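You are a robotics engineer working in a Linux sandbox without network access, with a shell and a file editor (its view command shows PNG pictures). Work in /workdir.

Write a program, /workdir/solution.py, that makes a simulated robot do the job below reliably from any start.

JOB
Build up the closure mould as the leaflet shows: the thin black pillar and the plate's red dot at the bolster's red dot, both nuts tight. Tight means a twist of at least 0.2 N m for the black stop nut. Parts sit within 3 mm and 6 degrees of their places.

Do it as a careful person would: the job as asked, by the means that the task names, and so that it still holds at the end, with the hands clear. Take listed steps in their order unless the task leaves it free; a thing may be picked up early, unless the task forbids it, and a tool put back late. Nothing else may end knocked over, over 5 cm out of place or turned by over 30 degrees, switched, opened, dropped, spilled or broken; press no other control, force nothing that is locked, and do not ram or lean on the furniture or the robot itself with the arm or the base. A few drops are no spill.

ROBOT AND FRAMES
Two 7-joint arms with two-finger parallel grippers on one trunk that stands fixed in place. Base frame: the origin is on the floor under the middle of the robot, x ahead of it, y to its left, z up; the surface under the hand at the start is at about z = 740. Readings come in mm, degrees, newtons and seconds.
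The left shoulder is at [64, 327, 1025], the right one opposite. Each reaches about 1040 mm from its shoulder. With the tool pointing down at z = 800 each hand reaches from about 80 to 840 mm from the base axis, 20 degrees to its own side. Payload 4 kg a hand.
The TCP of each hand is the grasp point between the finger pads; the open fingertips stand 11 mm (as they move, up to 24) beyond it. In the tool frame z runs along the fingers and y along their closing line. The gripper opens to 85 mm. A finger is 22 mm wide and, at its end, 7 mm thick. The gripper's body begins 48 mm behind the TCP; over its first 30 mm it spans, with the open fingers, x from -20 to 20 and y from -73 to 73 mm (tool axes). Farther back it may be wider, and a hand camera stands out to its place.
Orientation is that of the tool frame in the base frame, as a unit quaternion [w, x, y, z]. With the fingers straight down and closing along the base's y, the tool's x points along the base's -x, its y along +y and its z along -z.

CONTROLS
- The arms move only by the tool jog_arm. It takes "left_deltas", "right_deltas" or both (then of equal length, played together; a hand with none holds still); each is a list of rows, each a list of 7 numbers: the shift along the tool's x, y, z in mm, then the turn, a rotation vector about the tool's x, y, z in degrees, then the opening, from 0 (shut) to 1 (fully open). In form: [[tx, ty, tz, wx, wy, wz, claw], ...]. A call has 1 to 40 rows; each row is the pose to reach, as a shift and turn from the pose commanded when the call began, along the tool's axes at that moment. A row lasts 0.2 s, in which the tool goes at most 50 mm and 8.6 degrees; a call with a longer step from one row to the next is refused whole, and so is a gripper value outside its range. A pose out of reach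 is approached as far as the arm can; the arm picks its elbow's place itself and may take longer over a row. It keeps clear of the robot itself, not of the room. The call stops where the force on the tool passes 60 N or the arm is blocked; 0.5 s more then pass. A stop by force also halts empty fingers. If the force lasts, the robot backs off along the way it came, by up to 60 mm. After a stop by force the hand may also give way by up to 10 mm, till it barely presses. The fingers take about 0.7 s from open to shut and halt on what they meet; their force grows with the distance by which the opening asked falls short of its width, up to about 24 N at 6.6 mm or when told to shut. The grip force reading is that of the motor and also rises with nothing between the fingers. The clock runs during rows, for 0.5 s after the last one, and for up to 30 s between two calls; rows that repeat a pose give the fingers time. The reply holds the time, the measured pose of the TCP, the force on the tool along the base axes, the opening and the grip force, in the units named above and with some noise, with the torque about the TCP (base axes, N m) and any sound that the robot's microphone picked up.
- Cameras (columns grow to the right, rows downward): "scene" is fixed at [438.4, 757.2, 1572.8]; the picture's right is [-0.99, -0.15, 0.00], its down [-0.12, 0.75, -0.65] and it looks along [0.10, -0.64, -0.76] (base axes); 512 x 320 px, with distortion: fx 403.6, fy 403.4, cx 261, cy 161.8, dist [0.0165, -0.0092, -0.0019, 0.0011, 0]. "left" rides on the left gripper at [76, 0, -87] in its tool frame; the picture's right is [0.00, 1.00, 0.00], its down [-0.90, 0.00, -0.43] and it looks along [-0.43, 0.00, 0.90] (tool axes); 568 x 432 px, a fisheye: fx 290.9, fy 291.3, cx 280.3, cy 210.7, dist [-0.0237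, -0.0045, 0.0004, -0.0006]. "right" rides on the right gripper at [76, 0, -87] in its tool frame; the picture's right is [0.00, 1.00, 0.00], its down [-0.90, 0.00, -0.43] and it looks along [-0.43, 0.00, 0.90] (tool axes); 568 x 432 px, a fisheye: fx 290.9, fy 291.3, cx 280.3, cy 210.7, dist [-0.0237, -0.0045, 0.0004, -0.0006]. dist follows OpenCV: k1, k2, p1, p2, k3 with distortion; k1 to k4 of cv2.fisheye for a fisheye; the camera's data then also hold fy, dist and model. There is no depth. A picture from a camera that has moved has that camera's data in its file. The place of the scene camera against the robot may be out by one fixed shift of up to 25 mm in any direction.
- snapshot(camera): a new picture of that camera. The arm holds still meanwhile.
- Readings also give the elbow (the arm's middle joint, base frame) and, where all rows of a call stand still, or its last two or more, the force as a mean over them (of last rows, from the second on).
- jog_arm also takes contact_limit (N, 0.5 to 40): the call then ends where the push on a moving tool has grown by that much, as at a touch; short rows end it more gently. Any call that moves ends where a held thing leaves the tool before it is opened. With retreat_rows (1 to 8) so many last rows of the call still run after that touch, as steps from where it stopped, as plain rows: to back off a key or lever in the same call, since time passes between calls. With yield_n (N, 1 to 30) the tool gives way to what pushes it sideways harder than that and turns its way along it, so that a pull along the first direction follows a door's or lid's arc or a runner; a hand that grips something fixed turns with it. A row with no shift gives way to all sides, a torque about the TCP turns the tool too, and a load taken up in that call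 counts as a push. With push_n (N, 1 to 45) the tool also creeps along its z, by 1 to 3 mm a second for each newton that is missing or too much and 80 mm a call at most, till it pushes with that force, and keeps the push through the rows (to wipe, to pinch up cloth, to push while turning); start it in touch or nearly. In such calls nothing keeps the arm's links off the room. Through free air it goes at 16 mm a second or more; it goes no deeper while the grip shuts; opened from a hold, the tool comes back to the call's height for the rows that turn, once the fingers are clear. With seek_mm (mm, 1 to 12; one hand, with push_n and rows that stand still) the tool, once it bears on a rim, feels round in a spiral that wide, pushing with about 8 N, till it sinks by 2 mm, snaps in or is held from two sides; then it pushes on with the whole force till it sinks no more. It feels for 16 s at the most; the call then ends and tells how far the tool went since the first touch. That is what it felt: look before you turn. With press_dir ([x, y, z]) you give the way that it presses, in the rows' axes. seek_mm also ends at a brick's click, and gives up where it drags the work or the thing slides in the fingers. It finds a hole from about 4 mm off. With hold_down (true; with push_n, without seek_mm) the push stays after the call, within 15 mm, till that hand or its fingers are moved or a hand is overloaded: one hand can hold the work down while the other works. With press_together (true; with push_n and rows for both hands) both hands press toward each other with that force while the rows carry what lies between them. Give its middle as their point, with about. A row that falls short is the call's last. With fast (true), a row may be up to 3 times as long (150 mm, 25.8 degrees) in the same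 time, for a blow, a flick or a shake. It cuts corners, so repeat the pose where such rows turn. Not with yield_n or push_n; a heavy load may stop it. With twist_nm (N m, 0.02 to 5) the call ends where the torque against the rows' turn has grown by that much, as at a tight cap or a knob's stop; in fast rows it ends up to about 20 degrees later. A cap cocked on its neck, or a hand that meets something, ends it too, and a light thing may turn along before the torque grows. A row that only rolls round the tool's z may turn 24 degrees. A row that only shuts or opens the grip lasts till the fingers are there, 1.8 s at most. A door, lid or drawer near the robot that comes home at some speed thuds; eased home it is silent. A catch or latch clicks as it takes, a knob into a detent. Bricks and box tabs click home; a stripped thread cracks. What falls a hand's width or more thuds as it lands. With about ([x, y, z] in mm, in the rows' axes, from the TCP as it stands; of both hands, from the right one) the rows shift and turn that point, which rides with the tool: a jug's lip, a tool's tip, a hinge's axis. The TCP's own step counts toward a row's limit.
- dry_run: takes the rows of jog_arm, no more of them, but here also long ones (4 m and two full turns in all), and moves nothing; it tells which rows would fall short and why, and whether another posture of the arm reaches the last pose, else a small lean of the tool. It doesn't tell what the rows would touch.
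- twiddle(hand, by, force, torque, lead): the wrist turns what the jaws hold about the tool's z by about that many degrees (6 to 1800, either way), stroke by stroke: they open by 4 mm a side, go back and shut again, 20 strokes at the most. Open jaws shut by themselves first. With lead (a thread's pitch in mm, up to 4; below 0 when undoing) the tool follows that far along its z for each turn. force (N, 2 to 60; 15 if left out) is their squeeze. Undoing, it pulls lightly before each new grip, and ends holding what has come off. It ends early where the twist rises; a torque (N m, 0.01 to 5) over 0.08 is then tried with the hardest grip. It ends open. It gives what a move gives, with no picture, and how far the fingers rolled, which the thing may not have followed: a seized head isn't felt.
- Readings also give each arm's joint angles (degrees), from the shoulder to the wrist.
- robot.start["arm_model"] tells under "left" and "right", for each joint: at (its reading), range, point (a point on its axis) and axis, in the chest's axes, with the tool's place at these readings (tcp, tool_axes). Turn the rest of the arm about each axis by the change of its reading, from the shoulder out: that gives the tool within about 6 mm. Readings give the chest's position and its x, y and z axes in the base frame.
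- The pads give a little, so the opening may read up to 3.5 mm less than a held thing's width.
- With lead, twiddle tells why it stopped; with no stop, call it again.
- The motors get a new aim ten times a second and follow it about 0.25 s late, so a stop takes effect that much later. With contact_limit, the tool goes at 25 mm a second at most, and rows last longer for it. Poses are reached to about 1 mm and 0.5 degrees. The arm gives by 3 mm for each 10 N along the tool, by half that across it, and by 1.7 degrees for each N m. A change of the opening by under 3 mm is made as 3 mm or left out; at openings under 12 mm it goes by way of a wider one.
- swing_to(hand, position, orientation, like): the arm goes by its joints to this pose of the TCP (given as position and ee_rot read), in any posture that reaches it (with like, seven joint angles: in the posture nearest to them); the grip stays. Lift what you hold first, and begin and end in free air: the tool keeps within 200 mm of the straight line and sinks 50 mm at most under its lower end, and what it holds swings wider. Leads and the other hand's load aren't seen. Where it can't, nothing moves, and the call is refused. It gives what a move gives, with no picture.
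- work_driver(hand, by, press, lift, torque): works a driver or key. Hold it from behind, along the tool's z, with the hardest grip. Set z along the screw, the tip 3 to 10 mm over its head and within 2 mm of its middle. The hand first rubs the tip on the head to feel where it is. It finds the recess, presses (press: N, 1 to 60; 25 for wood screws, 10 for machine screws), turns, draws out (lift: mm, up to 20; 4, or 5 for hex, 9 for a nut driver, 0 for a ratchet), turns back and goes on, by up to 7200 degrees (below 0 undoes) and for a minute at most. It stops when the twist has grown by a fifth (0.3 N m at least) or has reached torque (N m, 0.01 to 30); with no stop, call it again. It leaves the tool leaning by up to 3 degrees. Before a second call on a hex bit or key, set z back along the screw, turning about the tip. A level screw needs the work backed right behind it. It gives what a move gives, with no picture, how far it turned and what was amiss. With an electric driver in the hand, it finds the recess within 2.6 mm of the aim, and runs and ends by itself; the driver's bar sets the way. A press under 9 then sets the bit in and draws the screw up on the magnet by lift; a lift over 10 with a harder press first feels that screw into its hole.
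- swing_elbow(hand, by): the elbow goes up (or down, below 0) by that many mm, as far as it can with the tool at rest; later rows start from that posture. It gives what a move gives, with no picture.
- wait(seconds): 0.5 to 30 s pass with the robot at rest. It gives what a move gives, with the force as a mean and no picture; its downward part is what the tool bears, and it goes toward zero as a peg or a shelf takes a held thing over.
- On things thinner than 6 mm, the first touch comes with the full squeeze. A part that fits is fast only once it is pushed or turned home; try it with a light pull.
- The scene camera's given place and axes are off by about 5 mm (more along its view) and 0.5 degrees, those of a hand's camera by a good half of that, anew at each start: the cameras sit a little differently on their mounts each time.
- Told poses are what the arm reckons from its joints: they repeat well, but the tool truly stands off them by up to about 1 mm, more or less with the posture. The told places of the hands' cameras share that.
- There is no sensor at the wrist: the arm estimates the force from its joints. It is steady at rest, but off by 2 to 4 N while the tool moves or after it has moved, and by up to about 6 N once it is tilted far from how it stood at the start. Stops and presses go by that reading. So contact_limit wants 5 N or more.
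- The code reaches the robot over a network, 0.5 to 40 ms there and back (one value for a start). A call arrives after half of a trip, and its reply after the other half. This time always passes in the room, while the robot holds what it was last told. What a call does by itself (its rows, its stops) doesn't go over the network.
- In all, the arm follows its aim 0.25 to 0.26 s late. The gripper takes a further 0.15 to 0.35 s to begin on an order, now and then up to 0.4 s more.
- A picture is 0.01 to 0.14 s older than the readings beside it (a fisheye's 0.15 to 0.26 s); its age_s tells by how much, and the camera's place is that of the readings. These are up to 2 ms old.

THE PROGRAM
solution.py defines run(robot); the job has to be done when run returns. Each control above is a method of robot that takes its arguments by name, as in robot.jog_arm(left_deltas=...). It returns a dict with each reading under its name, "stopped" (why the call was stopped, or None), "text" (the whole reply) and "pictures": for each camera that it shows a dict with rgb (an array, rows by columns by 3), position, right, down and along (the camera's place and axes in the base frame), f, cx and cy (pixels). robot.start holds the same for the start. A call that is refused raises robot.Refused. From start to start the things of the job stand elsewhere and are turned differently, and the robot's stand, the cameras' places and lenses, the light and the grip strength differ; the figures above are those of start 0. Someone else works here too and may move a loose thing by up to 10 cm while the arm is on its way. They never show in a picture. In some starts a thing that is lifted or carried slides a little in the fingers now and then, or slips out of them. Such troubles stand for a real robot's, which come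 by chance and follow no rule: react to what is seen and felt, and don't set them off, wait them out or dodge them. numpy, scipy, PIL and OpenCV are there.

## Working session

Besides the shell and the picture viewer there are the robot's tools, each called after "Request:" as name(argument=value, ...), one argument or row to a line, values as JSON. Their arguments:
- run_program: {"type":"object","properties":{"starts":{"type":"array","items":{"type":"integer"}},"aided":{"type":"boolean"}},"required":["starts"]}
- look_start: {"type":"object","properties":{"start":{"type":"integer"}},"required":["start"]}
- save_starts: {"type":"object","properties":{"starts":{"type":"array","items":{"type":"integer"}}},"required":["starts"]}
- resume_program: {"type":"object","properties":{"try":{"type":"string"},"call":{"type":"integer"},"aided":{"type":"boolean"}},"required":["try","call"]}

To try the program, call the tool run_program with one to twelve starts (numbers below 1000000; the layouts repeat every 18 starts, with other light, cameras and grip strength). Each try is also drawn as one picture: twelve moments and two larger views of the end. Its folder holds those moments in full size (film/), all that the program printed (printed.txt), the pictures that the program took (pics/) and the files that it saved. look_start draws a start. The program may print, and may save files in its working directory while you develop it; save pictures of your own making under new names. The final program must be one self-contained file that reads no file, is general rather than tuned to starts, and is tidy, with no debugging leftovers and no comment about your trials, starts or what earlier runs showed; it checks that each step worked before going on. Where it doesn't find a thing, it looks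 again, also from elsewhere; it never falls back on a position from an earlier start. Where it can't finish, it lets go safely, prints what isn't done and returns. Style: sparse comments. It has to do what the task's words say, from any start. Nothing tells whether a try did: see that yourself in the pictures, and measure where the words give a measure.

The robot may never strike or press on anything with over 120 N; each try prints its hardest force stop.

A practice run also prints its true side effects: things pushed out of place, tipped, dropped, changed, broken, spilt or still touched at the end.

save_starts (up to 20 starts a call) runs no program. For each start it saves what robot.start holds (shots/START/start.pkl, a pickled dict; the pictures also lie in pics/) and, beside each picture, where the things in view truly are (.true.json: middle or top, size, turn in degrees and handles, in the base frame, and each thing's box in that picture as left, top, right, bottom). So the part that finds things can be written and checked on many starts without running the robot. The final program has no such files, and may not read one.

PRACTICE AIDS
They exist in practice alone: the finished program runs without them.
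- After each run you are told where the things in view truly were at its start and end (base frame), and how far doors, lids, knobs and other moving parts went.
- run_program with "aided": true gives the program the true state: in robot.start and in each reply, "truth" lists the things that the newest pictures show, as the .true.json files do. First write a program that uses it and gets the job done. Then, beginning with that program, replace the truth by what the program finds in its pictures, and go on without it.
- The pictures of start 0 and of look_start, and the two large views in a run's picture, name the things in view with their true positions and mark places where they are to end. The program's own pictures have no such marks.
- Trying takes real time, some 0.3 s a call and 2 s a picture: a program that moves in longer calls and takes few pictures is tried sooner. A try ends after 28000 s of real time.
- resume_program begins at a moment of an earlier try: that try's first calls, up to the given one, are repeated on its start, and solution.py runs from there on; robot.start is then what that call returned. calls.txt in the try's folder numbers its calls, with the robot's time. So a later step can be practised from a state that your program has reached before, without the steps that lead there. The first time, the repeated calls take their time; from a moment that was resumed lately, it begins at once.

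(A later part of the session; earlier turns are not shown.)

```bash
cd /workdir/dev; cat p4_job.py
```

```text
# ---------------------------------------------------------------- planning

# Width between the pads, height of the fingertips, depth of the hold behind them, highest hold.
GRIPS = {'core': (22, 44, 12, 62), 'pillar': (16, 58, 11, 75), 'thin pillar': (14, 58, 11, 75),
         'spring': (25.5, 7, 8, 17), 'plate': (19.6, 22, 11, 35), 'ring': (35, 9.3, 4, 14), 'nut': (27.6, 20, 4, 25)}
SYMMETRY = {'core': 90, 'plate': 360}
# How far the hand may lean against the part's axis.
STEEP = [0, 12, -12, 24, -24]
SLANTED = [36, -36, 45, -45, 54, -54]
CROSSWISE = [90, -90, 78, -78, 66, -66]

# The leaflet's order: part, place on the bolster, height over its deck, length of the way in.
STEPS = ([('core', xy, -16, 16) for xy in POCKETS]
         + [('pillar', xy, -25.5, 26) for xy in BORES[1:]] + [('thin pillar', BORES[0], -25.5, 26)]
         + [('spring', xy, 0, 58) for xy in BORES] + [('plate', (0, 0), 24.7, 33)]
         + [('ring', xy, 26.7, 30) for xy in POCKETS] + [('nut', xy, 34.7, 9) for xy in STUDS])
PUSH = {'core': 18, 'pillar': 14, 'thin pillar': 14, 'spring': 9, 'plate': 14, 'ring': 9, 'nut': 6}


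class Astray(Exception):
    """A part is not where it was thought to be."""


class Dropped(Exception):
    """The load of this arm has left its fingers."""


class Stuck(Exception):
    """The job cannot go on."""


def hand_for(held, goal):
    """The tool pose that brings a held thing to goal."""
    R = goal.R @ held.R.T
    return goal.p - R @ held.p, R


def gaps(balls, things):
    found = [(balls[:, 2] - balls[:, 3]).min() - TABLE]
    for thing in things:
        near = balls[np.linalg.norm(balls[:, :3] - thing.middle, axis=1) - balls[:, 3] < thing.size + 30]
        if len(near):
            found.append((thing.distance(near[:, :3]) - near[:, 3]).min())
    return np.array(found)


def pose_cost(arm, p, R, opening, things, headroom):
    if R[2, 2] > -0.48 or abs(R[2, 1]) > 0.1:
        return np.inf
    strain = max(arm.strain(p, R), arm.strain(p + headroom * UP, R))
    if strain > 1:
        return np.inf
    room = gaps(carried(hand_balls(opening), p, R), things)
    if room.min() < 0.5:
        return np.inf
    roll = wrap(split(R)[0] - arm.bearing(p, R))
    return strain ** 2 + 2 * (np.maximum(1 - room / 10, 0) ** 2).sum() + 4 * (1 + R[2, 2]) + (roll / 200) ** 2


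def grasp(part, spin, lean):
    width, tip, hold, highest = GRIPS[part.kind]
    R = part.R @ tool(spin, lean)
    height = tip + hold * np.cos(np.radians(lean)) + 11 * abs(np.sin(np.radians(lean)))
    end = part.place([0, 0, min(height, highest)]) + hold * R[:, 2]
    end[2] = max(end[2], TABLE + 2.5 + 11 * abs(R[2, 0]))
    return end - tip_length(width) * R[:, 2], R


def plan(arms, part, goal, things, leans):
    """The easiest way for one arm to take part to goal in one grasp, or None."""
    width, period = GRIPS[part.kind][0], SYMMETRY.get(part.kind, 15)
    headroom = 45 if part.kind == 'nut' else 100
    best = None
    for lean in leans:
        if best and part.upright and best.cost < abs(lean) / 12:
            break
        for arm in arms:
            picks = {}
            for spin in range(0, 360, 15):
                p, R = grasp(part, spin, lean)
                cost = pose_cost(arm, p, R, width + 12, things, 90) + part.upright * abs(lean) / 24
                if cost < picks.get(spin % period, [np.inf])[0]:
                    picks[spin % period] = cost, part.into(p, R)
            for first, held in picks.values():
                for spin in range(0, 360, period):
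                    end = goal.moved(goal.p, goal.R @ rz(spin))
                    cost = first + pose_cost(arm, *hand_for(held, end), width + 8, things, headroom)
                    if cost < (best.cost if best else np.inf):
                        best = SimpleNamespace(cost=cost, arm=arm, part=part, held=held, goal=end, final=False)
    return best


# ---------------------------------------------------------------- the job

class Job:
    def __init__(self, robot):
        self.arms = [Arm(robot, 'left'), Arm(robot, 'right')]
        self.facing, self.bench = find_bench([View(pic) for pic in robot.start['pictures'].values()])
        self.mould = self.leaflet = self.rack = self.busy = self.taken = None
        self.loose = []
        self.steps = list(STEPS)

    def things(self, but=None):
        fixed = self.mould.pieces() if self.mould else []
        if self.leaflet:
            fixed += [self.leaflet, Thing('stand', at(self.leaflet.p, TABLE), rz(self.leaflet.yaw + 90))]
        fixed += [self.rack] if self.rack else []
        return [t for t in fixed + self.loose if t is not but]

    # ------------------------------------------------------------ getting about

    def parking(self, arm):
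        az = arm.side * 55 + 0.5 * self.facing
        return at(arm.shoulder, 1080) + 430 * rz(az)[:, 0], tool(az)

    def route(self, arm, p, R):
        """Rows up, across and down that keep hand and load clear of everything."""
        body, things = arm.body(), self.things()
        step = 40.0 if arm.held is None else 30.0
        best = None
        for rise, bulge in sorted(itertools.product((0, 25, 50, 80, 120, 170, 240), (0, -70, 70, -150, 150)),
                                  key=lambda c: c[0] + abs(c[1])):
            z = min(arm.p[2], p[2]) + rise
            legs = [(at(arm.p, max(z, arm.p[2])), arm.R), (at(p, max(z, p[2])), R)]
            climb = len(arm.rows(legs[:1], step)) - 1
            if bulge:
                across = arm.rows(legs, step)[climb:]
                q, S = across[len(across) // 2]
                legs.insert(1, (q + bulge * unit(at(q - arm.shoulder, 0)), S))
            across = arm.rows(legs, step)[climb:]
            strain = max(arm.strain(q, S) for q, S in across)
            room = min(gaps(carried(body, q, S), things).min() for q, S in across)
            fault = max(strain - 1.05, 0) + max(22 - room, 0) / 8
            if best is None or fault < best[0] - 0.02:
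                best = fault, legs, (rise, bulge, strain, room)
            if fault == 0:
                break
        log('  route', np.array(best[2]))
        rows = arm.rows(best[1] + [(p, R)], step)
        return rows + rows[-1:] * 2

    def travel(self, arm, p, R):
        if self.busy not in (None, arm):
            self.travel(self.busy, *self.parking(self.busy))
        self.busy = arm
        for _ in range(3):
            arm.jog(self.route(arm, p, R))
            self.check_grip(arm)
            if np.linalg.norm(arm.p - p) < 8 and np.linalg.norm(turn_of(arm.R.T @ R)) < 4:
                return
            log('  off the route', arm.stopped)
            arm.go((at(arm.p, max(arm.p[2], 1080)), arm.R))
            arm.unfold(*self.parking(arm))
        raise Stuck('the %s arm does not get to its place' % arm.name)

    # ------------------------------------------------------------ looking

    def view_pose(self, spot, eye):
        """An arm and a pose that bring its camera near to eye, with spot in sight."""
        options, things = [], self.things()
        for arm, lean, aside in itertools.product(self.arms, (40, 25, 12, 0), (0, 40, -40, 80, -80)):
            R, out = tool(self.facing + aside, lean), unit(at(eye - arm.shoulder, 0))
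            for shift in (0, -40, 40, -80, 80, -130, 130, -200, -300):
                p = eye + shift * out - R @ CAMERA_AT
                if arm.strain(p, R) < 0.75 and gaps(carried(hand_balls(85), p, R), things).min() > 30:
                    off = np.degrees(np.arccos(min(unit(spot - eye - shift * out) @ R @ SIGHT, 1)))
                    cost = abs(shift) / 50 + off / 30 + abs(aside) / 100 + lean / 100 + apart(spot, arm.shoulder) / 150
                    options.append((cost, arm, p, R))
                    break
        return min(options, key=lambda o: o[0], default=[None] * 4)[1:]

    def pictures_from(self, poses):
        views = []
        for arm in sorted(self.arms, key=lambda a: a is not self.busy):
            mine = [(p, R) for owner, p, R in poses if owner is arm]
            while mine:
                mine.sort(key=lambda pose: apart(pose[0], arm.p))
                arm.opening = 85.0
                self.travel(arm, *mine.pop(0))
                views.append(arm.snap())
        return views

    def sweep(self, offset):
        near, _, right, left = self.bench
        sides = np.linspace(max(right + 150, -520), min(left - 150, 520), 5) + offset
        spots = [rz(self.facing) @ [near + x + offset, y, TABLE] for x in (40, 290) for y in sides]
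        return self.pictures_from([self.view_pose(spot, at(spot, 1120)) for spot in spots])

    def look_round(self, spot, first=45):
        eyes = [at(spot, 1070) + 135 * rz(self.facing + first + 90 * k)[:, 0] for k in range(4)]
        return self.pictures_from([self.view_pose(at(spot, 770), eye) for eye in eyes])

    def find(self, views, look, known, count=1, least=0.5):
        area = self.bench + [8, -8, 8, -8]
        area[1] = min(area[1], area[0] + 600)
        return search(views, look, area, self.facing, known, count, least)

    def refine(self, thing, views, others, slack=4.0):
        spin = {'plate': 2, 'rack': 2, 'bolster': 2, 'core': 6}.get(thing.kind, 0 if thing.upright else 6)
        lean = 0.5 * ('pillar' in thing.kind)
        return fit(thing, views, [slack, slack, 0.3, lean, lean, spin], others=others)[0]

    def get_bearings(self):
        """Finds bench, bolster and leaflet and calibrates the cameras; returns the pictures of the bench."""
        views = []
        for offset in (0, 70):
            views += self.sweep(offset)
            self.facing, self.bench = find_bench(views)
            found = self.find(views, 'bolster', [], least=0.6)
            if found:
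                break
        else:
            raise Stuck('cannot find the bolster')
        self.mould = Mould(found[0])
        self.leaflet = next(iter(self.find(views, 'leaflet', self.things(), least=0.7)), None)
        for arm in sorted(self.arms, key=lambda a: a is not self.busy):
            self.mould = self.calibrate(arm, self.mould) or self.mould
        views = [view.shifted(view.arm.mount) for view in views]
        if self.leaflet:
            self.leaflet = fit(self.leaflet, views, [8, 8, 0, 0.5, 0.5, 2])[0]
            log('leaflet', self.leaflet.p, self.leaflet.yaw, self.leaflet.share)
        return views

    def take_stock(self, views):
        """Finds the loose parts on the bench."""
        self.loose, self.rack = [], None
        wanted = collections.Counter(step[0] for step in self.steps)
        if wanted['plate']:
            self.loose += [self.refine(t, views, []) for t in self.find(views, 'plate', self.things(), least=0.6)]
        for rack in self.find(views, 'rack', self.things(), least=0.55):
            self.rack = self.refine(rack, views, [])
            self.loose += self.racked(views, wanted)
        for kind in ('spring', 'ring', 'core', 'nut'):
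            look, known = 'lying nut' if kind == 'nut' else kind, self.things()
            found = [self.refine(t, self.nearest(views, t), known)
                     for t in self.find(views, look, known, wanted[kind] + 4, 0.4)]
            found = [t for t in found if min(other.distance(t.middle) for other in known) > 10]
            found.sort(key=lambda t: -t.score - 0.7 * t.share)
            log('  found', kind, *['%.2f/%.2f(%.0f,%.0f)' % (t.score, t.share, *t.middle[:2]) for t in found])
            self.loose += [t for t in found[:wanted[kind]] if t.share > 0.2]
        dev_note('stock', *self.things())

    @staticmethod
    def nearest(views, thing, count=2):
        showing = [v for v in views if v.sample(v.open, thing.middle[None, None])[0, 0] > 0.5]
        return sorted(showing or views, key=lambda v: apart(v.p, thing.middle))[:count]

    def racked(self, views, wanted):
        found = []
        for x in SLOTS:
            pillar = Thing('pillar', self.rack.place([x, 0, 6]))
            pts = pillar.place([[[0, 0, z] for z in range(45, 84, 4)]])
            dark = np.mean([v.sample(v.maps['dark'], pts).mean() for v in self.nearest(views, pillar, 3)])
            found.append((dark, pillar))
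        found.sort(key=lambda f: -f[0])
        log('  rack', np.array([f[0] for f in found]))
        pillars = [Thing('thin pillar', t.p) if dark > 0.25 else t for dark, t in found]
        pillars = [self.refine(t, self.nearest(views, t, 3), [self.rack], 1.5) for t in pillars]
        log('  pillars', np.array([t.share for t in pillars]))
        return [t for t in pillars if wanted[t.kind] and t.share > 0.3]

    def survey(self, views=None):
        """Takes stock, with more pictures if parts for the present step are missing."""
        kind = self.steps[0][0]
        views = views or self.sweep(0)
        for offset in (70, -50, None):
            self.take_stock(views)
            count = sum(t.kind == kind for t in self.loose)
            if count >= sum(step[0] == kind for step in self.steps) or offset is None:
                break
            views += self.sweep(offset)
        if not count:
            raise Stuck('cannot find a ' + kind)

    def calibrate(self, arm, thing):
        """Finds the camera's place on the hand from views of one thing with the hand rolled."""
        centre = thing.place([0, 0, thing.solids[0].z1])
        for lean in (0, 10, 20, 30):
            R = tool(heading(centre - arm.shoulder), lean)
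            p = centre - (130 + lean) * R[:, 2]
            poses = [(p, R @ rz(roll)) for roll in (-95, 0, 95)]
            if all(arm.strain(q, S) < 0.9 and gaps(carried(hand_balls(85), q, S), self.things()).min() > 20
                   for q, S in poses):
                break
        else:
            return None
        arm.opening, arm.mount, views = 85.0, np.zeros(6), []
        for pose in poses:
            self.travel(arm, *pose)
            views.append(arm.snap())
        for slack in (5, 2):
            thing, arm.mount = fit(thing, views, [slack, slack, 0.2, 0, 0, slack / 2], mount_slack=[2, 2, 2, 0.4, 0.4, 0.4])
        log('calibrated', arm.name, arm.mount, thing.p, thing.yaw, thing.share)
        return thing

    # ------------------------------------------------------------ choosing the next move

    def free_spots(self, part):
        near, _, right, left = self.bench
        pts = grid(near + 60, near + 330, right + 90, left - 90, TABLE, 15).reshape(-1, 3) @ rz(self.facing).T
        room = np.min([t.distance(pts) for t in self.things(part)], 0) - part.size
        cost = np.linalg.norm(pts - self.mould.p, axis=1) + 0.3 * np.linalg.norm(pts - part.p, axis=1)
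        spots = []
        for k in np.argsort(cost - 4 * np.minimum(room, 70)):
            if room[k] > 18 and len(spots) < 24 and all(apart(pts[k], s) > 60 for s in spots):
                spots.append(pts[k, :2])
        return spots

    def detour(self, part, goal, leans):
        """A first move to a place on the bench from which the part can be stood up and built in."""
        things, spots = self.things(part), self.free_spots(part)
        stands = [pose_on_table(part.kind, *xy, goal.yaw) for xy in spots]
        stands = [(s, then.cost) for s in stands if (then := plan(self.arms, s, goal, things, leans))][:10]

        def stand_up(thing, places):
            moves = [(m.cost + rest, m) for s, rest in places if (m := plan(self.arms, thing, s, things, STEEP + SLANTED))]
            return min(moves, key=lambda m: m[0], default=(np.inf, None))

        cost, move = stand_up(part, stands)
        if part.upright or cost < 6:
            return move
        for xy, yaw in itertools.product(spots, range(0, 360, 30)):
            lying = pose_on_table(part.kind, *xy, yaw, 90)
            if stand_up(lying, sorted(stands, key=lambda s: apart(s[0].p, xy))[:2])[0] < min(cost - 0.5, 6):
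                if first := plan(self.arms, part, lying, things, CROSSWISE):
                    return first
        return move

    def choose(self, kind, goal):
        """The next move toward getting a part of this kind to goal."""
        parts = sorted((t for t in self.loose if t.kind == kind), key=lambda t: (not t.upright, apart(t.p, goal.p)))
        for leans in [[0]] if kind == 'nut' else [STEEP, STEEP + SLANTED]:
            moves = [m for part in parts if (m := plan(self.arms, part, goal, self.things(part), leans))]
            if moves:
                move = min(moves, key=lambda m: m.cost + 0.3 * (m.arm is not self.busy))
                move.final = True
                return move
            for part in parts:
                if move := self.detour(part, goal, leans):
                    return move
        raise Astray('no %s can be taken to its place' % kind)

    # ------------------------------------------------------------ handling

    def check_grip(self, arm):
        if arm.held and arm.width < GRIPS[arm.held.kind][0] - 6:
            raise Dropped(arm)

    def locate(self, part, view):
        """The part as a close view shows it, at its place or moved from there."""
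        others = self.things(part)
        seen = self.refine(part, [view], others, 3.0)
        log('  seen', part.kind, seen.middle - part.middle, seen.share, 'true err', dev_true(seen))
        if seen.share > 0.4:
            return seen
        look = part.kind if part.upright else 'lying ' + part.kind
        x, y, _ = part.middle
        for found in search([view], look, (x - 130, x + 130, y - 130, y + 130), 0, others, 2) if look in LOOKS else []:
            seen = self.refine(found, [view], others, 2.0)
            log('  searched', part.kind, seen.middle - part.middle, seen.score, seen.share)
            if seen.share > 0.35:
                return seen
        raise Astray('the %s is not where it was' % part.kind)

    def pick(self, move):
        """Looks at the part from close by and lifts it; False if it has to be planned anew."""
        arm, part = move.arm, move.part
        width = GRIPS[part.kind][0]
        p, R = hand_for(move.held, part)
        above = at(p, np.vstack(part.hulls())[:, 2].max() + 75)
        while gaps(carried(hand_balls(width + 30), above, R), self.things()).min() < 22:
            above[2] += 5
        arm.opening = width + 30
        self.travel(arm, above, R)
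        seen = self.locate(part, arm.snap())
        dev_note('seen', seen)
        self.loose[self.loose.index(part)] = seen
        if apart(seen.middle, part.middle) > 12 or np.linalg.norm(turn_of(part.R.T @ seen.R)) > 15:
            return False
        if seen.upright:
            seen = seen.moved(seen.middle - seen.height / 2 * UP, rz(seen.yaw))
        p, R = hand_for(move.held, seen)
        arm.opening = width + 12
        arm.settle(at(p, above[2] - 30), R)
        if not arm.go((p, R), step=5.0, contact_limit=9):
            arm.go((above, R))
            raise Astray('something is in the way of the fingers')
        arm.grip(0.0)
        if abs(arm.width - width + 1) > 3.5:
            arm.grip(width + 12)
            arm.go((above, R))
            raise Astray('the fingers did not close on the %s' % part.kind)
        self.loose = [t for t in self.loose if apart(t.middle, seen.middle) > 5]
        held = seen.into(arm.p, arm.R)
        arm.held = held.moved(held.p * [1, 0, 1], held.R)
        self.taken = seen
        arm.rise(50, step=10.0, rest=0)
        self.check_grip(arm)
        return True

    def inspect_load(self, arm, view):
        """Measures how the part sits in the fingers."""
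        load, half = arm.load(), arm.width / 2 + 7.5
        tip = tip_length(arm.width)
        fingers = [Thing('finger', [0, y, tip - 60]).out_of(arm.p, arm.R) for y in (-half, half)]
        axes = np.column_stack([unit(np.cross(arm.R[:, 1], load.R[:, 2])), arm.R[:, 1], load.R[:, 2]])
        pivot = arm.p + (tip - GRIPS[load.kind][2]) * arm.R[:, 2], axes
        spin = 1.5 * (load.kind in SYMMETRY)
        seen = fit(load, [view], [1.0, 0.4, 1.0, 0.3, 1.0, spin], pivot, fingers, masked=False)[0]
        log('  in hand', load.kind, (seen.middle - load.middle) @ axes, turn_of(seen.R @ load.R.T) @ axes, seen.share, 'true err', dev_true(seen))
        dev_note('hand', load, seen)
        if seen.share > 0.3:
            arm.held = seen.into(arm.p, arm.R)

    def release(self, arm, rise):
        part, arm.held = arm.load(), None
        arm.grip(GRIPS[part.kind][0] + 8)
        arm.rise(rise, step=15.0, rest=2)
        return part

    def set_down(self, arm, goal):
        p, R = hand_for(arm.held, goal)
        self.travel(arm, p + 45 * UP, R)
        self.inspect_load(arm, arm.snap())
        p, R = hand_for(arm.held, goal)
        arm.go((p + 8 * UP, R), step=12.0)
        arm.go((p - 3 * UP, R), step=1.2, contact_limit=5)
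        self.check_grip(arm)
        part = self.release(arm, 55)
        self.loose.append(goal.moved(at(part.p, goal.p[2]), goal.R))

    def feel_in(self, arm, goal):
        """Lowers the part to goal, working it in if it catches; True once it is home."""
        p, R = hand_for(arm.held, goal)
        push = PUSH[goal.kind]
        for manner in ('straight', 'wiggle', 'seek'):
            here, down = arm.aim[0], (-UP @ arm.aim[1]).tolist()
            if manner == 'wiggle':
                twisted = [hand_for(arm.held, goal.moved(at(goal.p, arm.load().p[2]) + rz(60 * k) @ [0.8, 0, 0],
                                                         rz(2 * np.sin(1.4 * k) * (goal.kind != 'plate')) @ goal.R)) for k in range(10)]
                arm.jog(twisted + [(at(p, here[2]), R)], push_n=push, press_dir=down)
            elif manner == 'seek':
                arm.jog([arm.aim] * 3, push_n=push, seek_mm=4, press_dir=down)
            self.check_grip(arm)
            if arm.load().p[2] > goal.p[2] + 2.5:
                arm.go((at(p if manner != 'seek' else arm.p, p[2] - 6), R), step=3.0, contact_limit=push)
                self.check_grip(arm)
            log('  short by', manner, arm.load().p[2] - goal.p[2])
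            if arm.load().p[2] < goal.p[2] + 2.5:
                return True
        return False

    def insert(self, arm, goal, entry):
        place = goal.into(self.mould.p, self.mould.R)
        for _ in range(2):
            p, R = hand_for(arm.held, goal)
            self.travel(arm, p + (entry + 24) * UP, R)
            view = arm.snap()
            self.inspect_load(arm, view)
            mould = fit(self.mould, [view], [1, 1, 0.5, 0, 0, 0.3], others=[arm.load()])[0]
            log('  mould', mould.p - self.mould.p, mould.yaw - self.mould.yaw, mould.share)
            dev_note('mould', mould)
            goal = place.out_of(mould.p, mould.R)
            p, R = hand_for(arm.held, goal)
            arm.settle(p + (entry + 5) * UP, R)
            if goal.kind == 'nut':
                arm.go((p - 3 * UP, R), step=2.0, contact_limit=6)
                log('  short by', arm.load().p[2] - goal.p[2])
                arm.snap()
                for _ in range(6):
                    arm.read(arm.robot.twiddle(hand=arm.name, by=540, force=15, torque=0.35, lead=1.25))
                    log('  twiddled', arm.p, arm.width, arm.stopped, arm.joints)
                    arm.snap()
                    if arm.stopped:
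                        break
                break
            if self.feel_in(arm, goal):
                break
            arm.go((at(arm.p, p[2] + entry + 24), arm.R), step=10.0)
        self.release(arm, entry + 45)
        view = arm.snap()
        seen = fit(goal, [view], [1, 1, 3, 1, 1, 2 * (goal.kind in SYMMETRY)], others=mould.pieces())[0]
        log('  placed', goal.kind, seen.p - goal.p, turn_of(seen.R @ goal.R.T), seen.share, 'true err', dev_true(goal))
        dev_note('placed', goal, seen)
        self.mould.built.append(place)
        return True

    def step(self, kind, xy, z, entry):
        for _ in range(10):
            goal = Thing(kind, [*xy, DECK + z]).out_of(self.mould.p, self.mould.R)
            try:
                move = self.choose(kind, goal)
                log('MOVE', kind, move.arm.name, move.part.middle, 'to', move.goal.p, 'cost', move.cost, 'final', move.final, 'pick', *split(hand_for(move.held, move.part)[1]), 'put', *split(hand_for(move.held, move.goal)[1]))
                if not self.pick(move):
                    continue
                if not move.final:
                    self.set_down(move.arm, move.goal)
                elif self.insert(move.arm, move.goal, entry):
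                    return
            except Dropped as mishap:
                arm = mishap.args[0]
                print('A %s slipped out of the fingers.' % kind)
                log('DROPPED', kind, arm.load().p - self.taken.p)
                arm.held = None
                arm.rise(50, step=12.0)
                self.loose.append(self.taken)
            except Astray as trouble:
                print('Looking again: %s.' % trouble)
                log('ASTRAY', trouble)
                self.survey()
        raise Stuck('a %s does not go into its place' % kind)

    def work(self):
        for arm in self.arms:
            arm.unfold(*self.parking(arm))
        self.survey(self.get_bearings())
        while self.steps:
            self.step(*self.steps[0])
            self.steps.pop(0)
        self.travel(self.busy, *self.parking(self.busy))


def run(robot):
    robot = Counted(robot)  # dev
    job = Job(robot)
    try:
        job.work()
    except Stuck as reason:
        print('Not done: %s.' % reason)
```

```bash
cd /workdir/dev; cat log.py dv.py util.py t20.py t21.py mkcases.py t7.py ex4.py t18.py
```

```text
np.set_printoptions(suppress=True, linewidth=200)
DEV = SimpleNamespace(calls=0, time=0.0, truth=None, last=None)


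def log(*a):
    with open('log.txt', 'a') as f:
        print(f'[{DEV.calls} {DEV.time:.0f}s]', *[np.round(x, 2) if isinstance(x, (np.ndarray, float, np.floating)) else x for x in a], file=f)


class Counted:
    def __init__(self, robot):
        self.r, self.start, self.Refused = robot, robot.start, robot.Refused

    def __getattr__(self, name):
        def call(**kw):
            DEV.calls += 1
            reply = getattr(self.r, name)(**kw)
            DEV.time = reply.get('time_s', DEV.time)
            DEV.truth = reply.get('truth') or DEV.truth
            DEV.last = reply
            text = reply.get('text', '')
            if name not in ('jog_arm', 'snapshot', 'swing_to') or 'sound' in text or 'heard' in text:
                log('  text', name, ' | '.join(l for l in text.split('\n') if not l.startswith(('left_', 'right_', 'chest', 'time_s')))[:600])
            return reply
        return call


def dev_move(arm, p, R, n, options):
    log('    mv', arm.name[0], n, options or '', 'to', np.round(p, 1), 'err', np.round(arm.p - p, 1), np.round(turn_of(arm.R @ R.T), 1), 'F', np.round(arm.force, 1),
        'w', arm.width, 'q', np.round(arm.joints).astype(int), arm.stopped or '')


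def dev_picture(arm):
    import pickle
    with open('pictures.pkl', 'ab') as f:
        pickle.dump((DEV.calls, arm.name, arm.p, arm.R, arm.width, arm.mount, arm.held and (arm.held.kind, arm.held.p, arm.held.R), DEV.truth), f)


def dev_note(tag, *things):
    import pickle
    with open('notes.pkl', 'ab') as f:
        pickle.dump((DEV.calls, tag, [(t.kind, t.p, t.R) for t in things]), f)


def dev_true(thing):
    names = {'core': 'mould core', 'pillar': 'guide pillar', 'thin pillar': 'thin black pillar', 'spring': 'die spring', 'ring': 'stripper ring'}
    T = DEV.truth['things'] if isinstance(DEV.truth, dict) and 'things' in DEV.truth else DEV.truth or []
    c = [np.array(t['centre']) for t in T if isinstance(t, dict) and t.get('name') == names.get(thing.kind)]
    return np.round(thing.middle - min(c, key=lambda x: np.linalg.norm(x - thing.middle)), 1) if c else ''
from util import *
import time, os
for _f in ('p1_geom','p2_things','p2b_hunt','p3_arm','p4_job','log'): exec(compile(open(f'/workdir/dev/{_f}.py').read(),_f,'exec'))
np.set_printoptions(suppress=True,precision=2,linewidth=200)
VERBOSE=True
def log(*a):
    if VERBOSE: print(*[np.round(x, 2) if isinstance(x, (np.ndarray, float, np.floating)) else x for x in a])
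def dev_note(*a): pass
def truth(s):
    T={}
    for c in ['scene','left','right']:
        for t in json.load(open(f'/workdir/shots/{s%18}/pics/000_{c}.true.json'))['things']: T[tuple(t['centre'])]=t
    return list(T.values())
CAMR=np.array([[0,1,0],[-.9026,0,-.4305],[-.4305,0,.9026]]).T
def load(f,width=None):
    v=View(dict(json.load(open(f[:-4]+'.json')),rgb=cv2.imread(f)[...,::-1])); v.name=f
    v.toolR=v.R@CAMR.T; v.tcp=v.p-v.toolR@CAMERA_AT
    if width is not None: v.cover(carried(hand_balls(round(min(width,85))),v.tcp,v.toolR))
    return v
def rundir(r): return sorted(glob.glob(f'/workdir/runs/{r}*'))[0]
def files(r): return [f for f in sorted(glob.glob(f'{rundir(r)}/pics/*.png')) if 'scene' not in f and '/000_' not in f]
def unpickle(f):
    out=[]
    with open(f,'rb') as h:
        while True:
            try: out.append(pickle.load(h))
            except EOFError: return out
class Run:
    def __init__(s,r):
        s.d=rundir(r); s.pics={p[0]:p for p in unpickle(s.d+'/pictures.pkl')}
        s.notes=[(c,tag,[Thing(*t) for t in ts]) for c,tag,ts in unpickle(s.d+'/notes.pkl')] if os.path.exists(s.d+'/notes.pkl') else []
        s.files=dict(zip(s.pics,sorted(files(r),key=lambda f:int(os.path.basename(f).split('_')[0]))[-len(s.pics):])); assert len(s.files)==len(s.pics)
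    def view(s,c):
        _,name,p,R,w,m,held,T=s.pics[c]
        v=load(s.files[c],w).shifted(m); v.tcp,v.toolR,v.width,v.arm=p,R,w,name; v.held=held and Thing(*held); v.truth=T
        return v
class Fake:
    Refused=RuntimeError
    def __init__(s,k): s.start=pickle.load(open(f'/workdir/shots/{k%18}/start.pkl','rb'))
def draw(v,things,k=3,crop=None,others=(),g=1):
    im=cv2.resize(gam(v.rgb[...,::-1],g),None,fx=k,fy=k,interpolation=cv2.INTER_CUBIC)
    for t,col in zip(things,[(0,0,255),(0,255,255),(255,0,255)]*20):
        P,_=t.edges(v.p,others)
        for q in v.project(P): cv2.circle(im,(int(round((q[0]+.5)*k-.5)),int(round((q[1]+.5)*k-.5))),1 if k>2.5 else 0,col,-1)
    if crop:
        c=(v.project(things[0].middle)*k).astype(int); h=int(crop*k)
        im=cv2.copyMakeBorder(im,h,h,h,h,0); c=np.clip(c,0,[im.shape[1]-2*h,im.shape[0]-2*h]); im=im[c[1]:c[1]+2*h,c[0]:c[0]+2*h].copy()
    return im
import sys, glob, json, pickle
sys.path.insert(0, '/workdir/dev')
import numpy as np, cv2
def pic(run, n):
    d = glob.glob(f'/workdir/runs/{run}*')[0]
    f = glob.glob(f'{d}/pics/{n}*.png')[0]
    p = json.load(open(f[:-4] + '.json'))
    p['rgb'] = cv2.imread(f)[..., ::-1].copy()
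    return p
def plane(cam, o, ex, ey, xr, yr, k=4, grid=10):
    xs = np.arange(xr[0], xr[1], 1 / k); ys = np.arange(yr[1], yr[0], -1 / k)
    X, Y = np.meshgrid(xs, ys)
    P = np.array(o, float) + X[..., None] * np.array(ex, float) + Y[..., None] * np.array(ey, float)
    uv = cam.project(P).astype(np.float32)
    im = cv2.remap(cam.rgb, uv[..., 0], uv[..., 1], cv2.INTER_CUBIC)[..., ::-1].copy()
    if grid:
        for x in range(int(np.ceil(xr[0] / grid)) * grid, int(xr[1]), grid):
            for y in range(int(np.ceil(yr[0] / grid)) * grid, int(yr[1]), grid):
                c = (int(round((x - xr[0]) * k)), int(round((yr[1] - y) * k)))
                big = x % (5 * grid) == 0 and y % (5 * grid) == 0
                cv2.circle(im, c, 2 if big else 1, (0, 0, 255) if big else (0, 255, 255), -1)
    return im
def show(ims, cols=2, name='a'):
    H = max(i.shape[0] for i in ims); W = max(i.shape[1] for i in ims)
    ims = [cv2.copyMakeBorder(i, 0, H - i.shape[0], 0, W - i.shape[1], 0) for i in ims]
    while len(ims) % cols: ims.append(ims[0] * 0)
    cv2.imwrite(f'/workdir/v/{name}.png', np.vstack([np.hstack(ims[i:i + cols]) for i in range(0, len(ims), cols)]))
def gam(im, g=0.6):
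    return (255 * (im / 255.0) ** g).astype(np.uint8)
from dv import *
import dv,sys; dv.VERBOSE=False
cv2.setNumThreads(1)
cases=pickle.load(open('cases.pkl','rb')); runs={}
def setup(i):
    c=cases[i]
    r=runs.setdefault(c['run'],None) or Run(c['run']); runs[c['run']]=r
    return c,[r.view(k) for k in c['ks']],[Thing(*t) for t in c['known']],c['target'] and Thing(*c['target'])
def err(f,t):
    d=f.R[:,2]@t.R[:,2]
    if f.kind in('pillar','thin pillar','spring'): d=abs(d)
    return np.linalg.norm(f.middle-t.middle),np.degrees(np.arccos(np.clip(d,-1,1)))
def region(c,half=260):
    x,y,_=c['drop']
    return np.vstack([grid(x-half,x+half,y-half,y+half,TABLE+z,4).reshape(-1,3) for z in range(8,130,4)])
def one(i):
    c,views,known,tg=setup(i)
    if tg is None: return ''
    t0=time.time(); h=Hunt(views,c['kind'],known); F=h.best(region(c),8)
    true=h.merit(tg.middle[None],tg.R[None,:,2])[0]
    return f"{i} {c['kind']} z{tg.middle[2]:.0f} t{np.degrees(np.arccos(tg.R[2,2])):.0f} true {true:.2f} | "+' '.join('%.2f:%.0f/%.0f'%(f.score,*err(f,tg)) for f in F[:5])+f' {time.time()-t0:.0f}s'
if __name__=='__main__':
    import multiprocessing as mp
    sel=[int(a) for a in sys.argv[1:]] or range(len(cases))
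    with mp.Pool(2) as p:
        for l in p.imap(one,sel):
            if l: print(l,flush=True)
from t20 import *
ims=[]
for i in map(int,sys.argv[1:]):
    c,views,known,tg=setup(i)
    F=Hunt(views,c['kind'],known).best(region(c),8)
    for v in views: ims.append(draw(v,[F[0],tg],k=2,crop=105,g=.8))
show(ims,4)
from dv import *
import dv; dv.VERBOSE=False
NAMES = {'mould core': 'core', 'guide pillar': 'pillar', 'thin black pillar': 'thin pillar', 'die spring': 'spring', 'stripper ring': 'ring'}
def tl(T): return T['things'] if isinstance(T,dict) else T
cases=[]
for s in (0,1,7,10):
    r=Run(f'009_start{s}'); cs=sorted(r.pics); junk={}
    stock=[ts for c,tag,ts in r.notes if tag=='stock'][0]
    prev={}
    for c,tag,ts in r.notes:
        if not tag.startswith('drop'): continue
        ks=[k for k in cs if k>c][:4]; views=[r.view(k) for k in ks]
        T={}
        for k in ks:
            for t in tl(r.pics[k][-1]): 
                if not any(np.linalg.norm(np.array(t['centre'])-q)<8 for q in T): T[tuple(t['centre'])]=t
        known=[t for t in ts[1:]]
        fixed=[t for t in known if t.kind in ('bolster','leaflet','stand','rack','plate','nut')]
        things=[]
        for q,t in T.items():
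            kind=NAMES[t['name']]
            if q[2]<700: continue
            m=[k for k in known if k.kind==kind and np.linalg.norm(k.middle-q)<5 and t['tilt']<8]
            if m: things.append(m[0]); m[0].new=False; continue
            key=(q,t['yaw'],t['tilt'])
            old=[v for k,v in junk.items() if v.kind==kind and np.linalg.norm(np.array(k[0])-q)<5 and abs(k[2]-t['tilt'])<5]
            if old: things.append(copy.copy(old[-1])); things[-1].new=False; continue
            best=None
            for yaw in ([t['yaw']] if t['tilt']<3 else range(0,360,12)):
                R=rz(yaw)@turn([0,t['tilt'],0]); th=Thing(kind,[0,0,0],R); th=th.moved(np.array(q)-th.middle-[1,0,0],R)
                g=fit(th,views,[1,1,.7,0,0,4 if t['tilt']>=3 else 0],others=fixed)[0]
                if best is None or g.share>best.share: best=g
            junk[key]=best; best.new=True; things.append(best)
        things+=[k for k in known if k.kind in COLOURS and k.kind!='nut' and not any(np.linalg.norm(k.middle-t.middle)<8 for t in things) and min(v.sample(v.open,k.middle[None,None])[0,0] for v in views)<.5]
        tg=[t for t in things if t.kind==ts[0].kind and getattr(t,'new',False)]
        tg=min(tg,key=lambda t:apart(t.middle,ts[0].middle)) if tg else None
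        P=lambda t:(t.kind,t.p,t.R)
        cases.append(dict(run=f'009_start{s}',ks=ks,tag=tag,kind=ts[0].kind,drop=ts[0].middle,target=tg and P(tg),known=[P(t) for t in fixed+things if t is not tg]))
        print(len(cases)-1,s,c,ts[0].kind,tag,tg and (np.round(tg.middle),round(np.degrees(np.arccos(tg.R[2,2]))),round(tg.share,2),round(apart(tg.middle,ts[0].middle))),flush=True)
pickle.dump(cases,open('cases.pkl','wb'))
from dv import *
import sys
for s in map(int,sys.argv[1:]):
    W=pickle.load(open(f'world{s}.pkl','rb')); j=Job(Fake(s)); j.facing,j.bench=W.pop()
    for t in [Thing(*w) for w in W]:
        if t.kind=='bolster': j.mould=Mould(t)
        elif t.kind in('rack','leaflet'): setattr(j,t.kind,t)
        else: j.loose.append(t)
    out=[];T0=time.time()
    for kind,xy,z,entry in j.steps:
        for _ in range(4):
            goal=Thing(kind,[*xy,DECK+z]).out_of(j.mould.p,j.mould.R)
            try: m=j.choose(kind,goal)
            except Astray as e: out.append('STUCK '+kind); break
            j.busy=m.arm
            R=hand_for(m.held,m.part)[1]; S=hand_for(m.held,m.goal)[1]
            out.append(f"{kind[:2]}{m.arm.name[0].upper()}{m.cost:.1f}"+(f"/{-split(R)[1][1]:.0f},{-split(S)[1][1]:.0f}" if min(-R[2,2],-S[2,2])<.999 else '')+('' if m.final else '>'))
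            j.loose.remove(m.part)
            if m.final: j.mould.built.append(m.goal.into(j.mould.p,j.mould.R)); break
            j.loose.append(m.goal)
    print(s,*out,round(time.time()-T0))
NAMES = {'mould core': 'core', 'guide pillar': 'pillar', 'thin black pillar': 'thin pillar', 'die spring': 'spring', 'stripper ring': 'ring'}


def run(robot):
    robot = Counted(robot)
    job = Job(robot)
    for arm in job.arms:
        arm.unfold(*job.parking(arm))
    job.survey(job.get_bearings())
    seed = int(abs(job.mould.p[0] * 7 + job.mould.p[1]) // 20)
    rng = np.random.default_rng(seed)

    def drop(kind, where):
        goal = Thing(kind, job.mould.place([0, 0, 80]), job.mould.R)
        parts = [t for t in job.loose if t.kind == kind]
        for _ in range(3):
            if not parts:
                return
            part = parts.pop()
            leans = CROSSWISE if kind == 'nut' else STEEP
            move = plan(job.arms, part, part, job.things(part), leans)
            try:
                if move and job.pick(move):
                    break
            except Astray as e:
                log('astray', e)
            except Dropped as e:
                log('REAL DROP')
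                move.arm.held = None
                break
        else:
            return
        arm = move.arm
        if arm.held:
            load = arm.load()
            if where == 'mould':
                spot = job.mould.place([rng.uniform(-85, 85), rng.uniform(-55, 55), 0])
            elif where == 'rack':
                spot = job.rack.place([rng.uniform(-85, 85), rng.uniform(-22, 22), 0])
            elif where == 'here':
                spot = load.p
            else:
                spot = load.p + rng.uniform(0.3, 0.6) * (job.mould.p - load.p)
            for z in range(790, 900, 5):
                p, R = hand_for(arm.held, load.moved(at(spot, z), load.R))
                if gaps(carried(arm.body(), p, R), job.things()).min() > 22:
                    break
            try:
                back = unit(at(arm.p - p, 0)) * 40 * (where != 'here')
                job.travel(arm, p + back + 10 * UP, R)
                arm.opening = GRIPS[kind][0] + 10
                arm.go((p, R), step=13)
            except (Dropped, Stuck) as e:
                log('REAL DROP or stuck', e)
        load, arm.held = (arm.load() if arm.held else job.taken), None
        log('LETGO', kind, where, load.middle)
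        arm.rise(50)
        dev_note('drop ' + where, load, *job.things())
        job.look_round(job.mould.p if where == 'mould' else load.middle)

    def build(n):
        for _ in range(n):
            try:
                job.step(*job.steps[0])
            except Stuck as e:
                log('stuck', e)
            job.steps.pop(0)

    n = 1 + seed % 3
    build(n)
    job.look_round(job.mould.p)
    for kind, where in [('core', 'mould'), ('pillar', 'mould'), ('pillar', 'rack'), ('core', 'way'), ('pillar', 'mould'), ('thin pillar', 'mould'), ('core', 'mould'),
                        ('spring', 'here'), ('spring', 'way'), ('spring', 'mould'), ('spring', 'way'), ('ring', 'here'), ('ring', 'way'), ('ring', 'mould'), ('ring', 'way'),
                        ('nut', 'way'), ('nut', 'mould'), ('plate', 'way' if seed % 2 else 'mould')]:
        try:
            drop(kind, where)
        except Stuck as e:
            log('stuck', e)
    job.sweep(0)
from dv import *
import sys
r=Run('009_start'+sys.argv[1]+'/'[:0]) if False else None
import dv
def rundir2(x): return f'/workdir/runs/{x}'
dv.rundir=rundir2
r=Run('009_start'+sys.argv[1])
cs=sorted(r.pics); ims=[]
D=[(c,tag,ts) for c,tag,ts in r.notes if tag.startswith('drop')]
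for c,tag,ts in [D[int(k)] for k in sys.argv[2:]]:
    spot=[t for t in ts if t.kind=='bolster'][0].place([0,0,52]) if 'mould' in tag else at(ts[0].middle,750)
    for k in [k for k in cs if k>c][:4]:
        v=r.view(k); u=np.clip(v.project(spot).astype(int),[140,110],[568-140,432-110])
        im=cv2.resize(gam(v.rgb[u[1]-110:u[1]+110,u[0]-140:u[0]+140,::-1],.8),None,fx=1.6,fy=1.6,interpolation=cv2.INTER_CUBIC)
        cv2.putText(im,f'{k} {ts[0].kind} {tag}',(5,15),0,.5,(0,255,255)); ims.append(im)
show(ims,4)
```

View /workdir/start0/pics/000_scene.png

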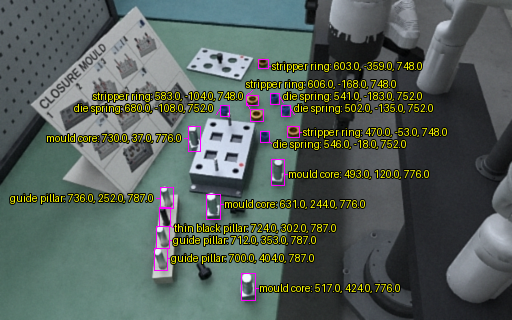

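```bash
cd /workdir; ls runs; ls runs/008_start3; cat runs/008_start3/printed.txt; grep -v '    mv' runs/008_start3/log.txt | cut -c1-260 | tail -75
```

```text
002_start5
003_start5
004_start5
005_start0
005_start2
005_start3
005_start9
006_start0
006_start11
006_start16
006_start2
006_start3
006_start9
007_start5
008_start2
008_start3
008_start5
009_start0
009_start1
009_start10
009_start7
calls.txt
film
film.png
log.txt
notes.pkl
pics
pictures.pkl
printed.txt
solution.py
[256 528s]   short by wiggle 3.13
[258 546s]   short by seek 2.84
[259 548s]   route [ 0.    0.    0.   22.23]
[261 549s]   in hand ring [ 0.62  0.29 -0.43] [0.   1.16 0.  ] 0.46 true err [-2.8  0.4 -0.2]
[261 549s]   mould [-1.11  0.17  1.2 ] 0.14 0.37
[263 554s]   short by straight 2.94
[265 558s]   short by wiggle 2.84
[267 576s]   short by seek 2.72
[271 582s]   placed ring [-0.11 -0.48 -0.44] [ 0.05 -0.09  0.  ] 0.6 true err [-1.9  1.2 -2.8]
[271 582s] MOVE ring right [ 311.   -581.85  748.03] to [ 461.57 -551.81  815.04] cost 1.83 final True pick -75.0 [ 0. 12.  0.] put -74.98 [-0. 12.  0.]
[271 582s]   route [50.    0.    0.   50.15]
[273 586s]   seen ring [ 0.5   0.35 -0.01] 0.53 true err [-0.5 -0.5  0. ]
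[277 592s]   route [80.    0.    0.   22.84]
[279 595s]   in hand ring [0.44 0.5  0.16] [-0.01  0.    0.  ] 0.43 true err [-0.3  0.4  0.1]
[279 595s]   mould [-0.24  0.55  0.91] -0.1 0.37
[281 600s]   short by straight 3.15
[283 604s]   short by wiggle 3.12
[284 621s]   short by seek 1.8
[287 625s]   placed ring [-0.44  0.37  2.11] [-0.07  0.    0.  ] 0.54 true err [-0.7  0.7 -3.1]
[287 625s] MOVE ring right [ 291.74 -478.32  747.97] to [ 423.37 -513.64  815.04] cost 2.01 final True pick -60.0 [ 0. 12.  0.] put -29.98 [ 0. 12.  0.]
[287 625s]   route [25.    0.    0.16 24.59]
[289 628s]   seen ring [ 0.12  0.26 -0.03] 0.5 true err [-1.1 -0.1 -0.1]
[293 634s]   route [80.    0.    0.55 22.51]
[295 637s]   in hand ring [0.72 0.59 0.44] [ 0.02 -0.23 -0.  ] 0.47 true err [-1.2  0.3  0.3]
[295 637s]   mould [-0.63  0.26  1.13] -0.01 0.31
[297 642s]   short by straight 3.09
[299 646s]   short by wiggle 2.16
[302 649s]   placed ring [-0.27  0.47  2.06] [ 0.08 -0.07  0.  ] 0.6 true err [-1.3 -0.4 -2.8]
[302 649s] MOVE nut right [ 605.79 -277.46  753.97] to [ 631.68 -517.8   740.  ] cost 4.12 final False pick 51.8 [ 0. 36. -0.] put 75.02 [ -0. -54.  -0.]
[302 649s]   route [ 0.    0.    0.69 29.41]
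[304 654s]   seen nut [-0.53 -1.04 -0.17] 0.78 true err 
[310 663s]   route [50.    0.    0.86 40.02]
[312 668s]   in hand nut [ 0.87 -0.6  -0.95] [ 0.01 -0.09 -0.  ] 0.75 true err 
[316 675s] MOVE nut right [ 632.11 -517.54  756.85] to [ 522.34 -452.79  821.04] cost 0.0 final True pick -14.98 [ 0.  0. -0.] put -14.98 [ 0.  0. -0.]
[316 675s]   route [25.    0.    0.49 25.88]
[318 679s]   seen nut [-1.    0.64 -0.1 ] 0.74 true err 
[322 686s]   route [120.     0.     0.    74.66]
[324 689s]   in hand nut [ 1.06  0.55 -0.46] [ 0.05  0.16 -0.  ] 0.88 true err 
[324 689s]   mould [-1.8  -0.04  0.92] 0.18 0.46
[326 693s]   short by 10.99
[328 729s]   text twiddle fingers rolled: 540.0 | strokes: 4
[328 729s]   twiddled [ 522.9 -452.4  875.6] 42.0 None [  14.7   39.6   48.5   96.1  -34.1   59.8 -149.8]
[330 774s]   text twiddle fingers rolled: 540.0 | strokes: 4
[330 774s]   twiddled [ 523.5 -452.5  874.3] 42.0 None [  16.    40.1   50.3   96.6  -35.3   59.6 -148.9]
[332 819s]   text twiddle fingers rolled: 540.0 | strokes: 4
[332 819s]   twiddled [ 523.8 -452.3  873. ] 42.0 None [  16.6   40.8   51.2   96.5  -35.8   59.9 -148.6]
[334 865s]   text twiddle fingers rolled: 540.0 | strokes: 4
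[334 865s]   twiddled [ 523.3 -452.4  871.8] 42.0 None [  17.1   41.3   51.8   96.3  -35.9   60.3 -148.5]
[336 938s]   text twiddle fingers rolled: 402.0 | strokes: 8 | stopped: the twist at the wrist rose to the torque asked for
[336 938s]   twiddled [ 523.2 -451.9  873. ] 41.6 the twist at the wrist rose to the torque asked for [ -2.2  33.7  18.7  95.6 -12.2  52.3 -42.9]
[340 942s]   placed nut [1.44 1.89 1.12] [-0.17 -0.15  0.  ] 0.7 true err 
[340 942s] MOVE nut right [ 676.17 -219.32  754.02] to [ 557.43 -295.06  740.  ] cost 3.54 final False pick -26.12 [  0. -36.  -0.] put 75.02 [ 0. 54. -0.]
[340 942s]   route [ 0.    0.    0.48 64.76]
[342 946s]   seen nut [-0.34  0.27 -0.01] 0.8 true err 
[346 953s]   route [ 0.    0.    0.9  33.25]
[348 958s]   in hand nut [ 1.12 -0.43  0.01] [ 0.02 -0.65 -0.  ] 0.65 true err 
[352 966s] MOVE nut right [ 557.59 -295.33  756.85] to [ 409.25 -565.97  821.04] cost 0.0 final True pick 0.02 [0. 0. 0.] put -29.98 [0. 0. 0.]
[352 966s]   route [ 0.    0.    0.06 62.97]
[354 970s]   seen nut [-0.44  0.33 -0.08] 0.66 true err 
[358 977s]   route [120.     0.     0.24  53.08]
[360 981s]   in hand nut [ 1.02  0.73 -0.36] [ 0.07  0.12 -0.  ] 0.91 true err 
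[360 981s]   mould [-0.9   0.62  0.73] -0.03 0.37
[362 985s]   short by 11.5
[364 1021s]   text twiddle fingers rolled: 540.0 | strokes: 4
[364 1021s]   twiddled [ 410.3 -566.   875.7] 41.6 None [   2.4   36.1   55.9  106.9  -36.2   57.1 -140.9]
[366 1067s]   text twiddle fingers rolled: 540.0 | strokes: 4
[366 1067s]   twiddled [ 410.  -565.7  874.2] 41.6 None [   3.2   36.7   57.1  107.3  -37.3   57.1 -139.5]
[368 1112s]   text twiddle fingers rolled: 540.0 | strokes: 4
[368 1112s]   twiddled [ 410.5 -565.7  873.4] 41.6 None [   3.4   36.8   57.6  107.7  -38.    56.8 -138.5]
[370 1168s]   text twiddle fingers rolled: 540.0 | strokes: 5
[370 1168s]   twiddled [ 410.7 -565.9  872.1] 42.0 None [   3.9   37.2   58.1  107.7  -38.3   56.8 -138.5]
[372 1196s]   text twiddle fingers rolled: 115.0 | strokes: 3 | stopped: the twist at the wrist rose to the torque asked for
[372 1196s]   twiddled [ 410.2 -566.3  872.4] 42.0 the twist at the wrist rose to the torque asked for [-17.1  28.3  24.4 107.  -15.9  47.6 -34.9]
[376 1199s]   placed nut [0.71 1.32 1.88] [-0.15  0.17  0.  ] 0.82 true err 
[376 1199s]   route [ 0.    0.    0.73 68.98]
```

View /workdir/runs/008_start3/film.png

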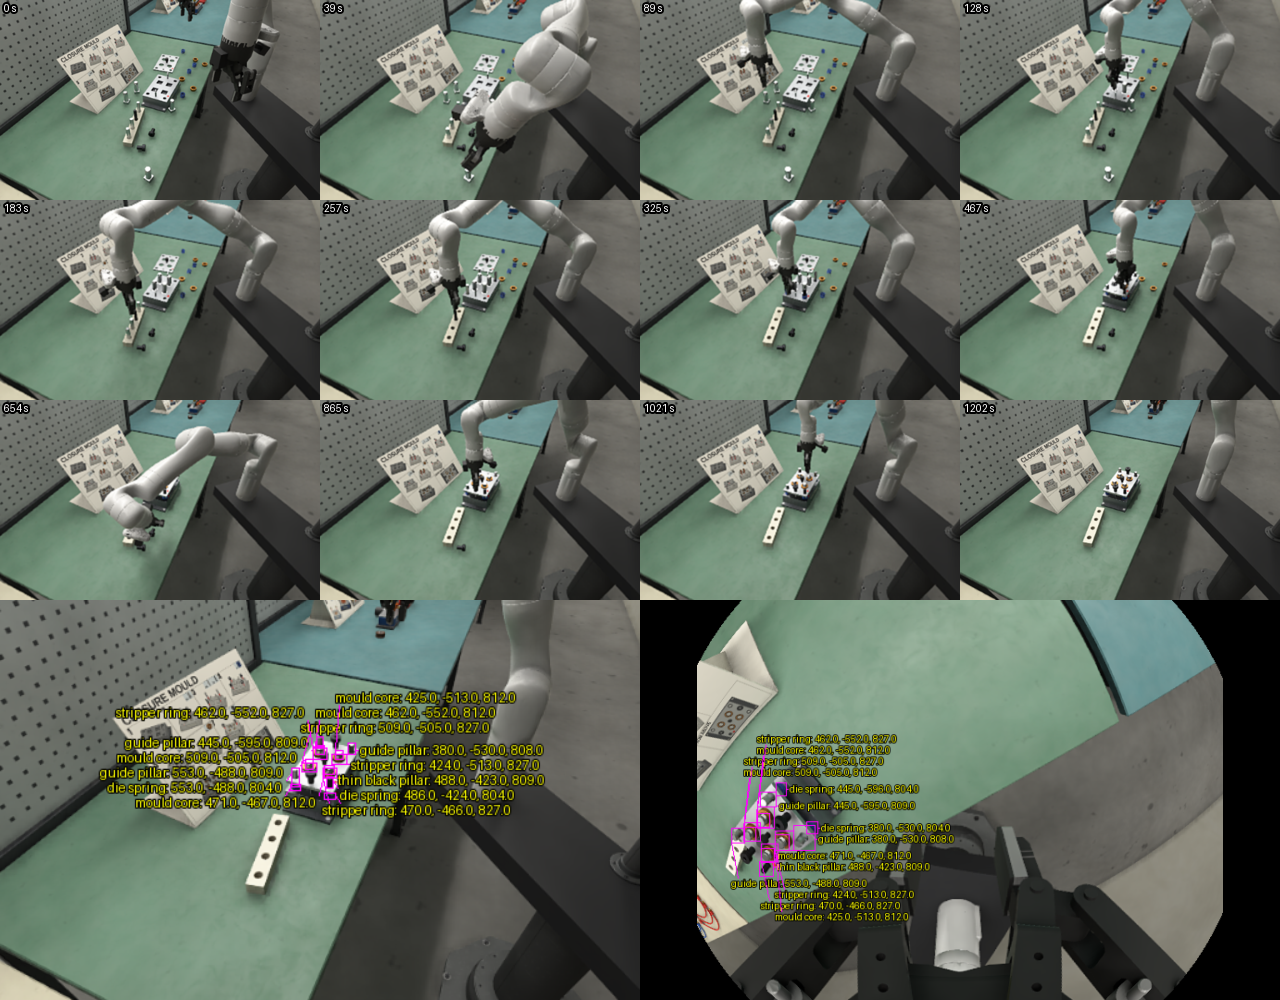

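```bash
cd /workdir; for r in 007_start5 008_start2 008_start5 009_start0 009_start1 009_start7 009_start10; do echo == $r; grep -n -E 'DROPPED|REAL DROP|left the tool' runs/$r/log.txt | cut -c1-230; done
```

```text
== 007_start5
207:[148 311s]     mv l 6  to [666.8 135.2 878.8] err [  0.3   0.6 -14.8] [ 0.2 -0.  -0.1] F [ 0.  -0.4 -3. ] w 0.0 q [17 54 -2 55  2 71 -4] stopped in row 5 (left hand): the held thing left the tool; the commanded pose is now the
== 008_start2
132:[98 227s]     mv l 10  to [733.9  45.6 900.7] err [ 1.1 21.4  3.4] [0.5 0.1 2.1] F [-0.3  0.   1. ] w 0.0 q [ 23  57   9  42 -10  70  11] stopped in row 7 (left hand): the held thing left the tool; the commanded pose is now th
133:[98 227s] DROPPED pillar [  -5.63 -156.37   73.59]
== 008_start5
113:[85 210s]     mv l 6  to [687.8  32.5 858.1] err [-0.1  0.   0.2] [-0.1  0.2 -0.1] F [-0.5 -0.7 -1.5] w 0.0 q [26 65  4 31 -4 84 20] stopped in row 6 (left hand): the held thing left the tool; the commanded pose is now the mea
114:[85 210s] DROPPED core [-0.56 -0.33 50.2 ]
== 009_start0
262:[209 396s] REAL DROP
264:[210 397s]     mv r 4  to [ 539.2 -183.9  870.9] err [ -0.2  -0.  -49. ] [-0.  0.  0.] F [ 0.2 -1.6 -2.3] w 0.0 q [22 40  8 93 -7 47  4] stopped in row 1 (right hand): the held thing left the tool; the commanded pose is now th
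== 009_start1
== 009_start7
419:[336 672s] REAL DROP or stuck the left arm does not get to its place
== 009_start10
```

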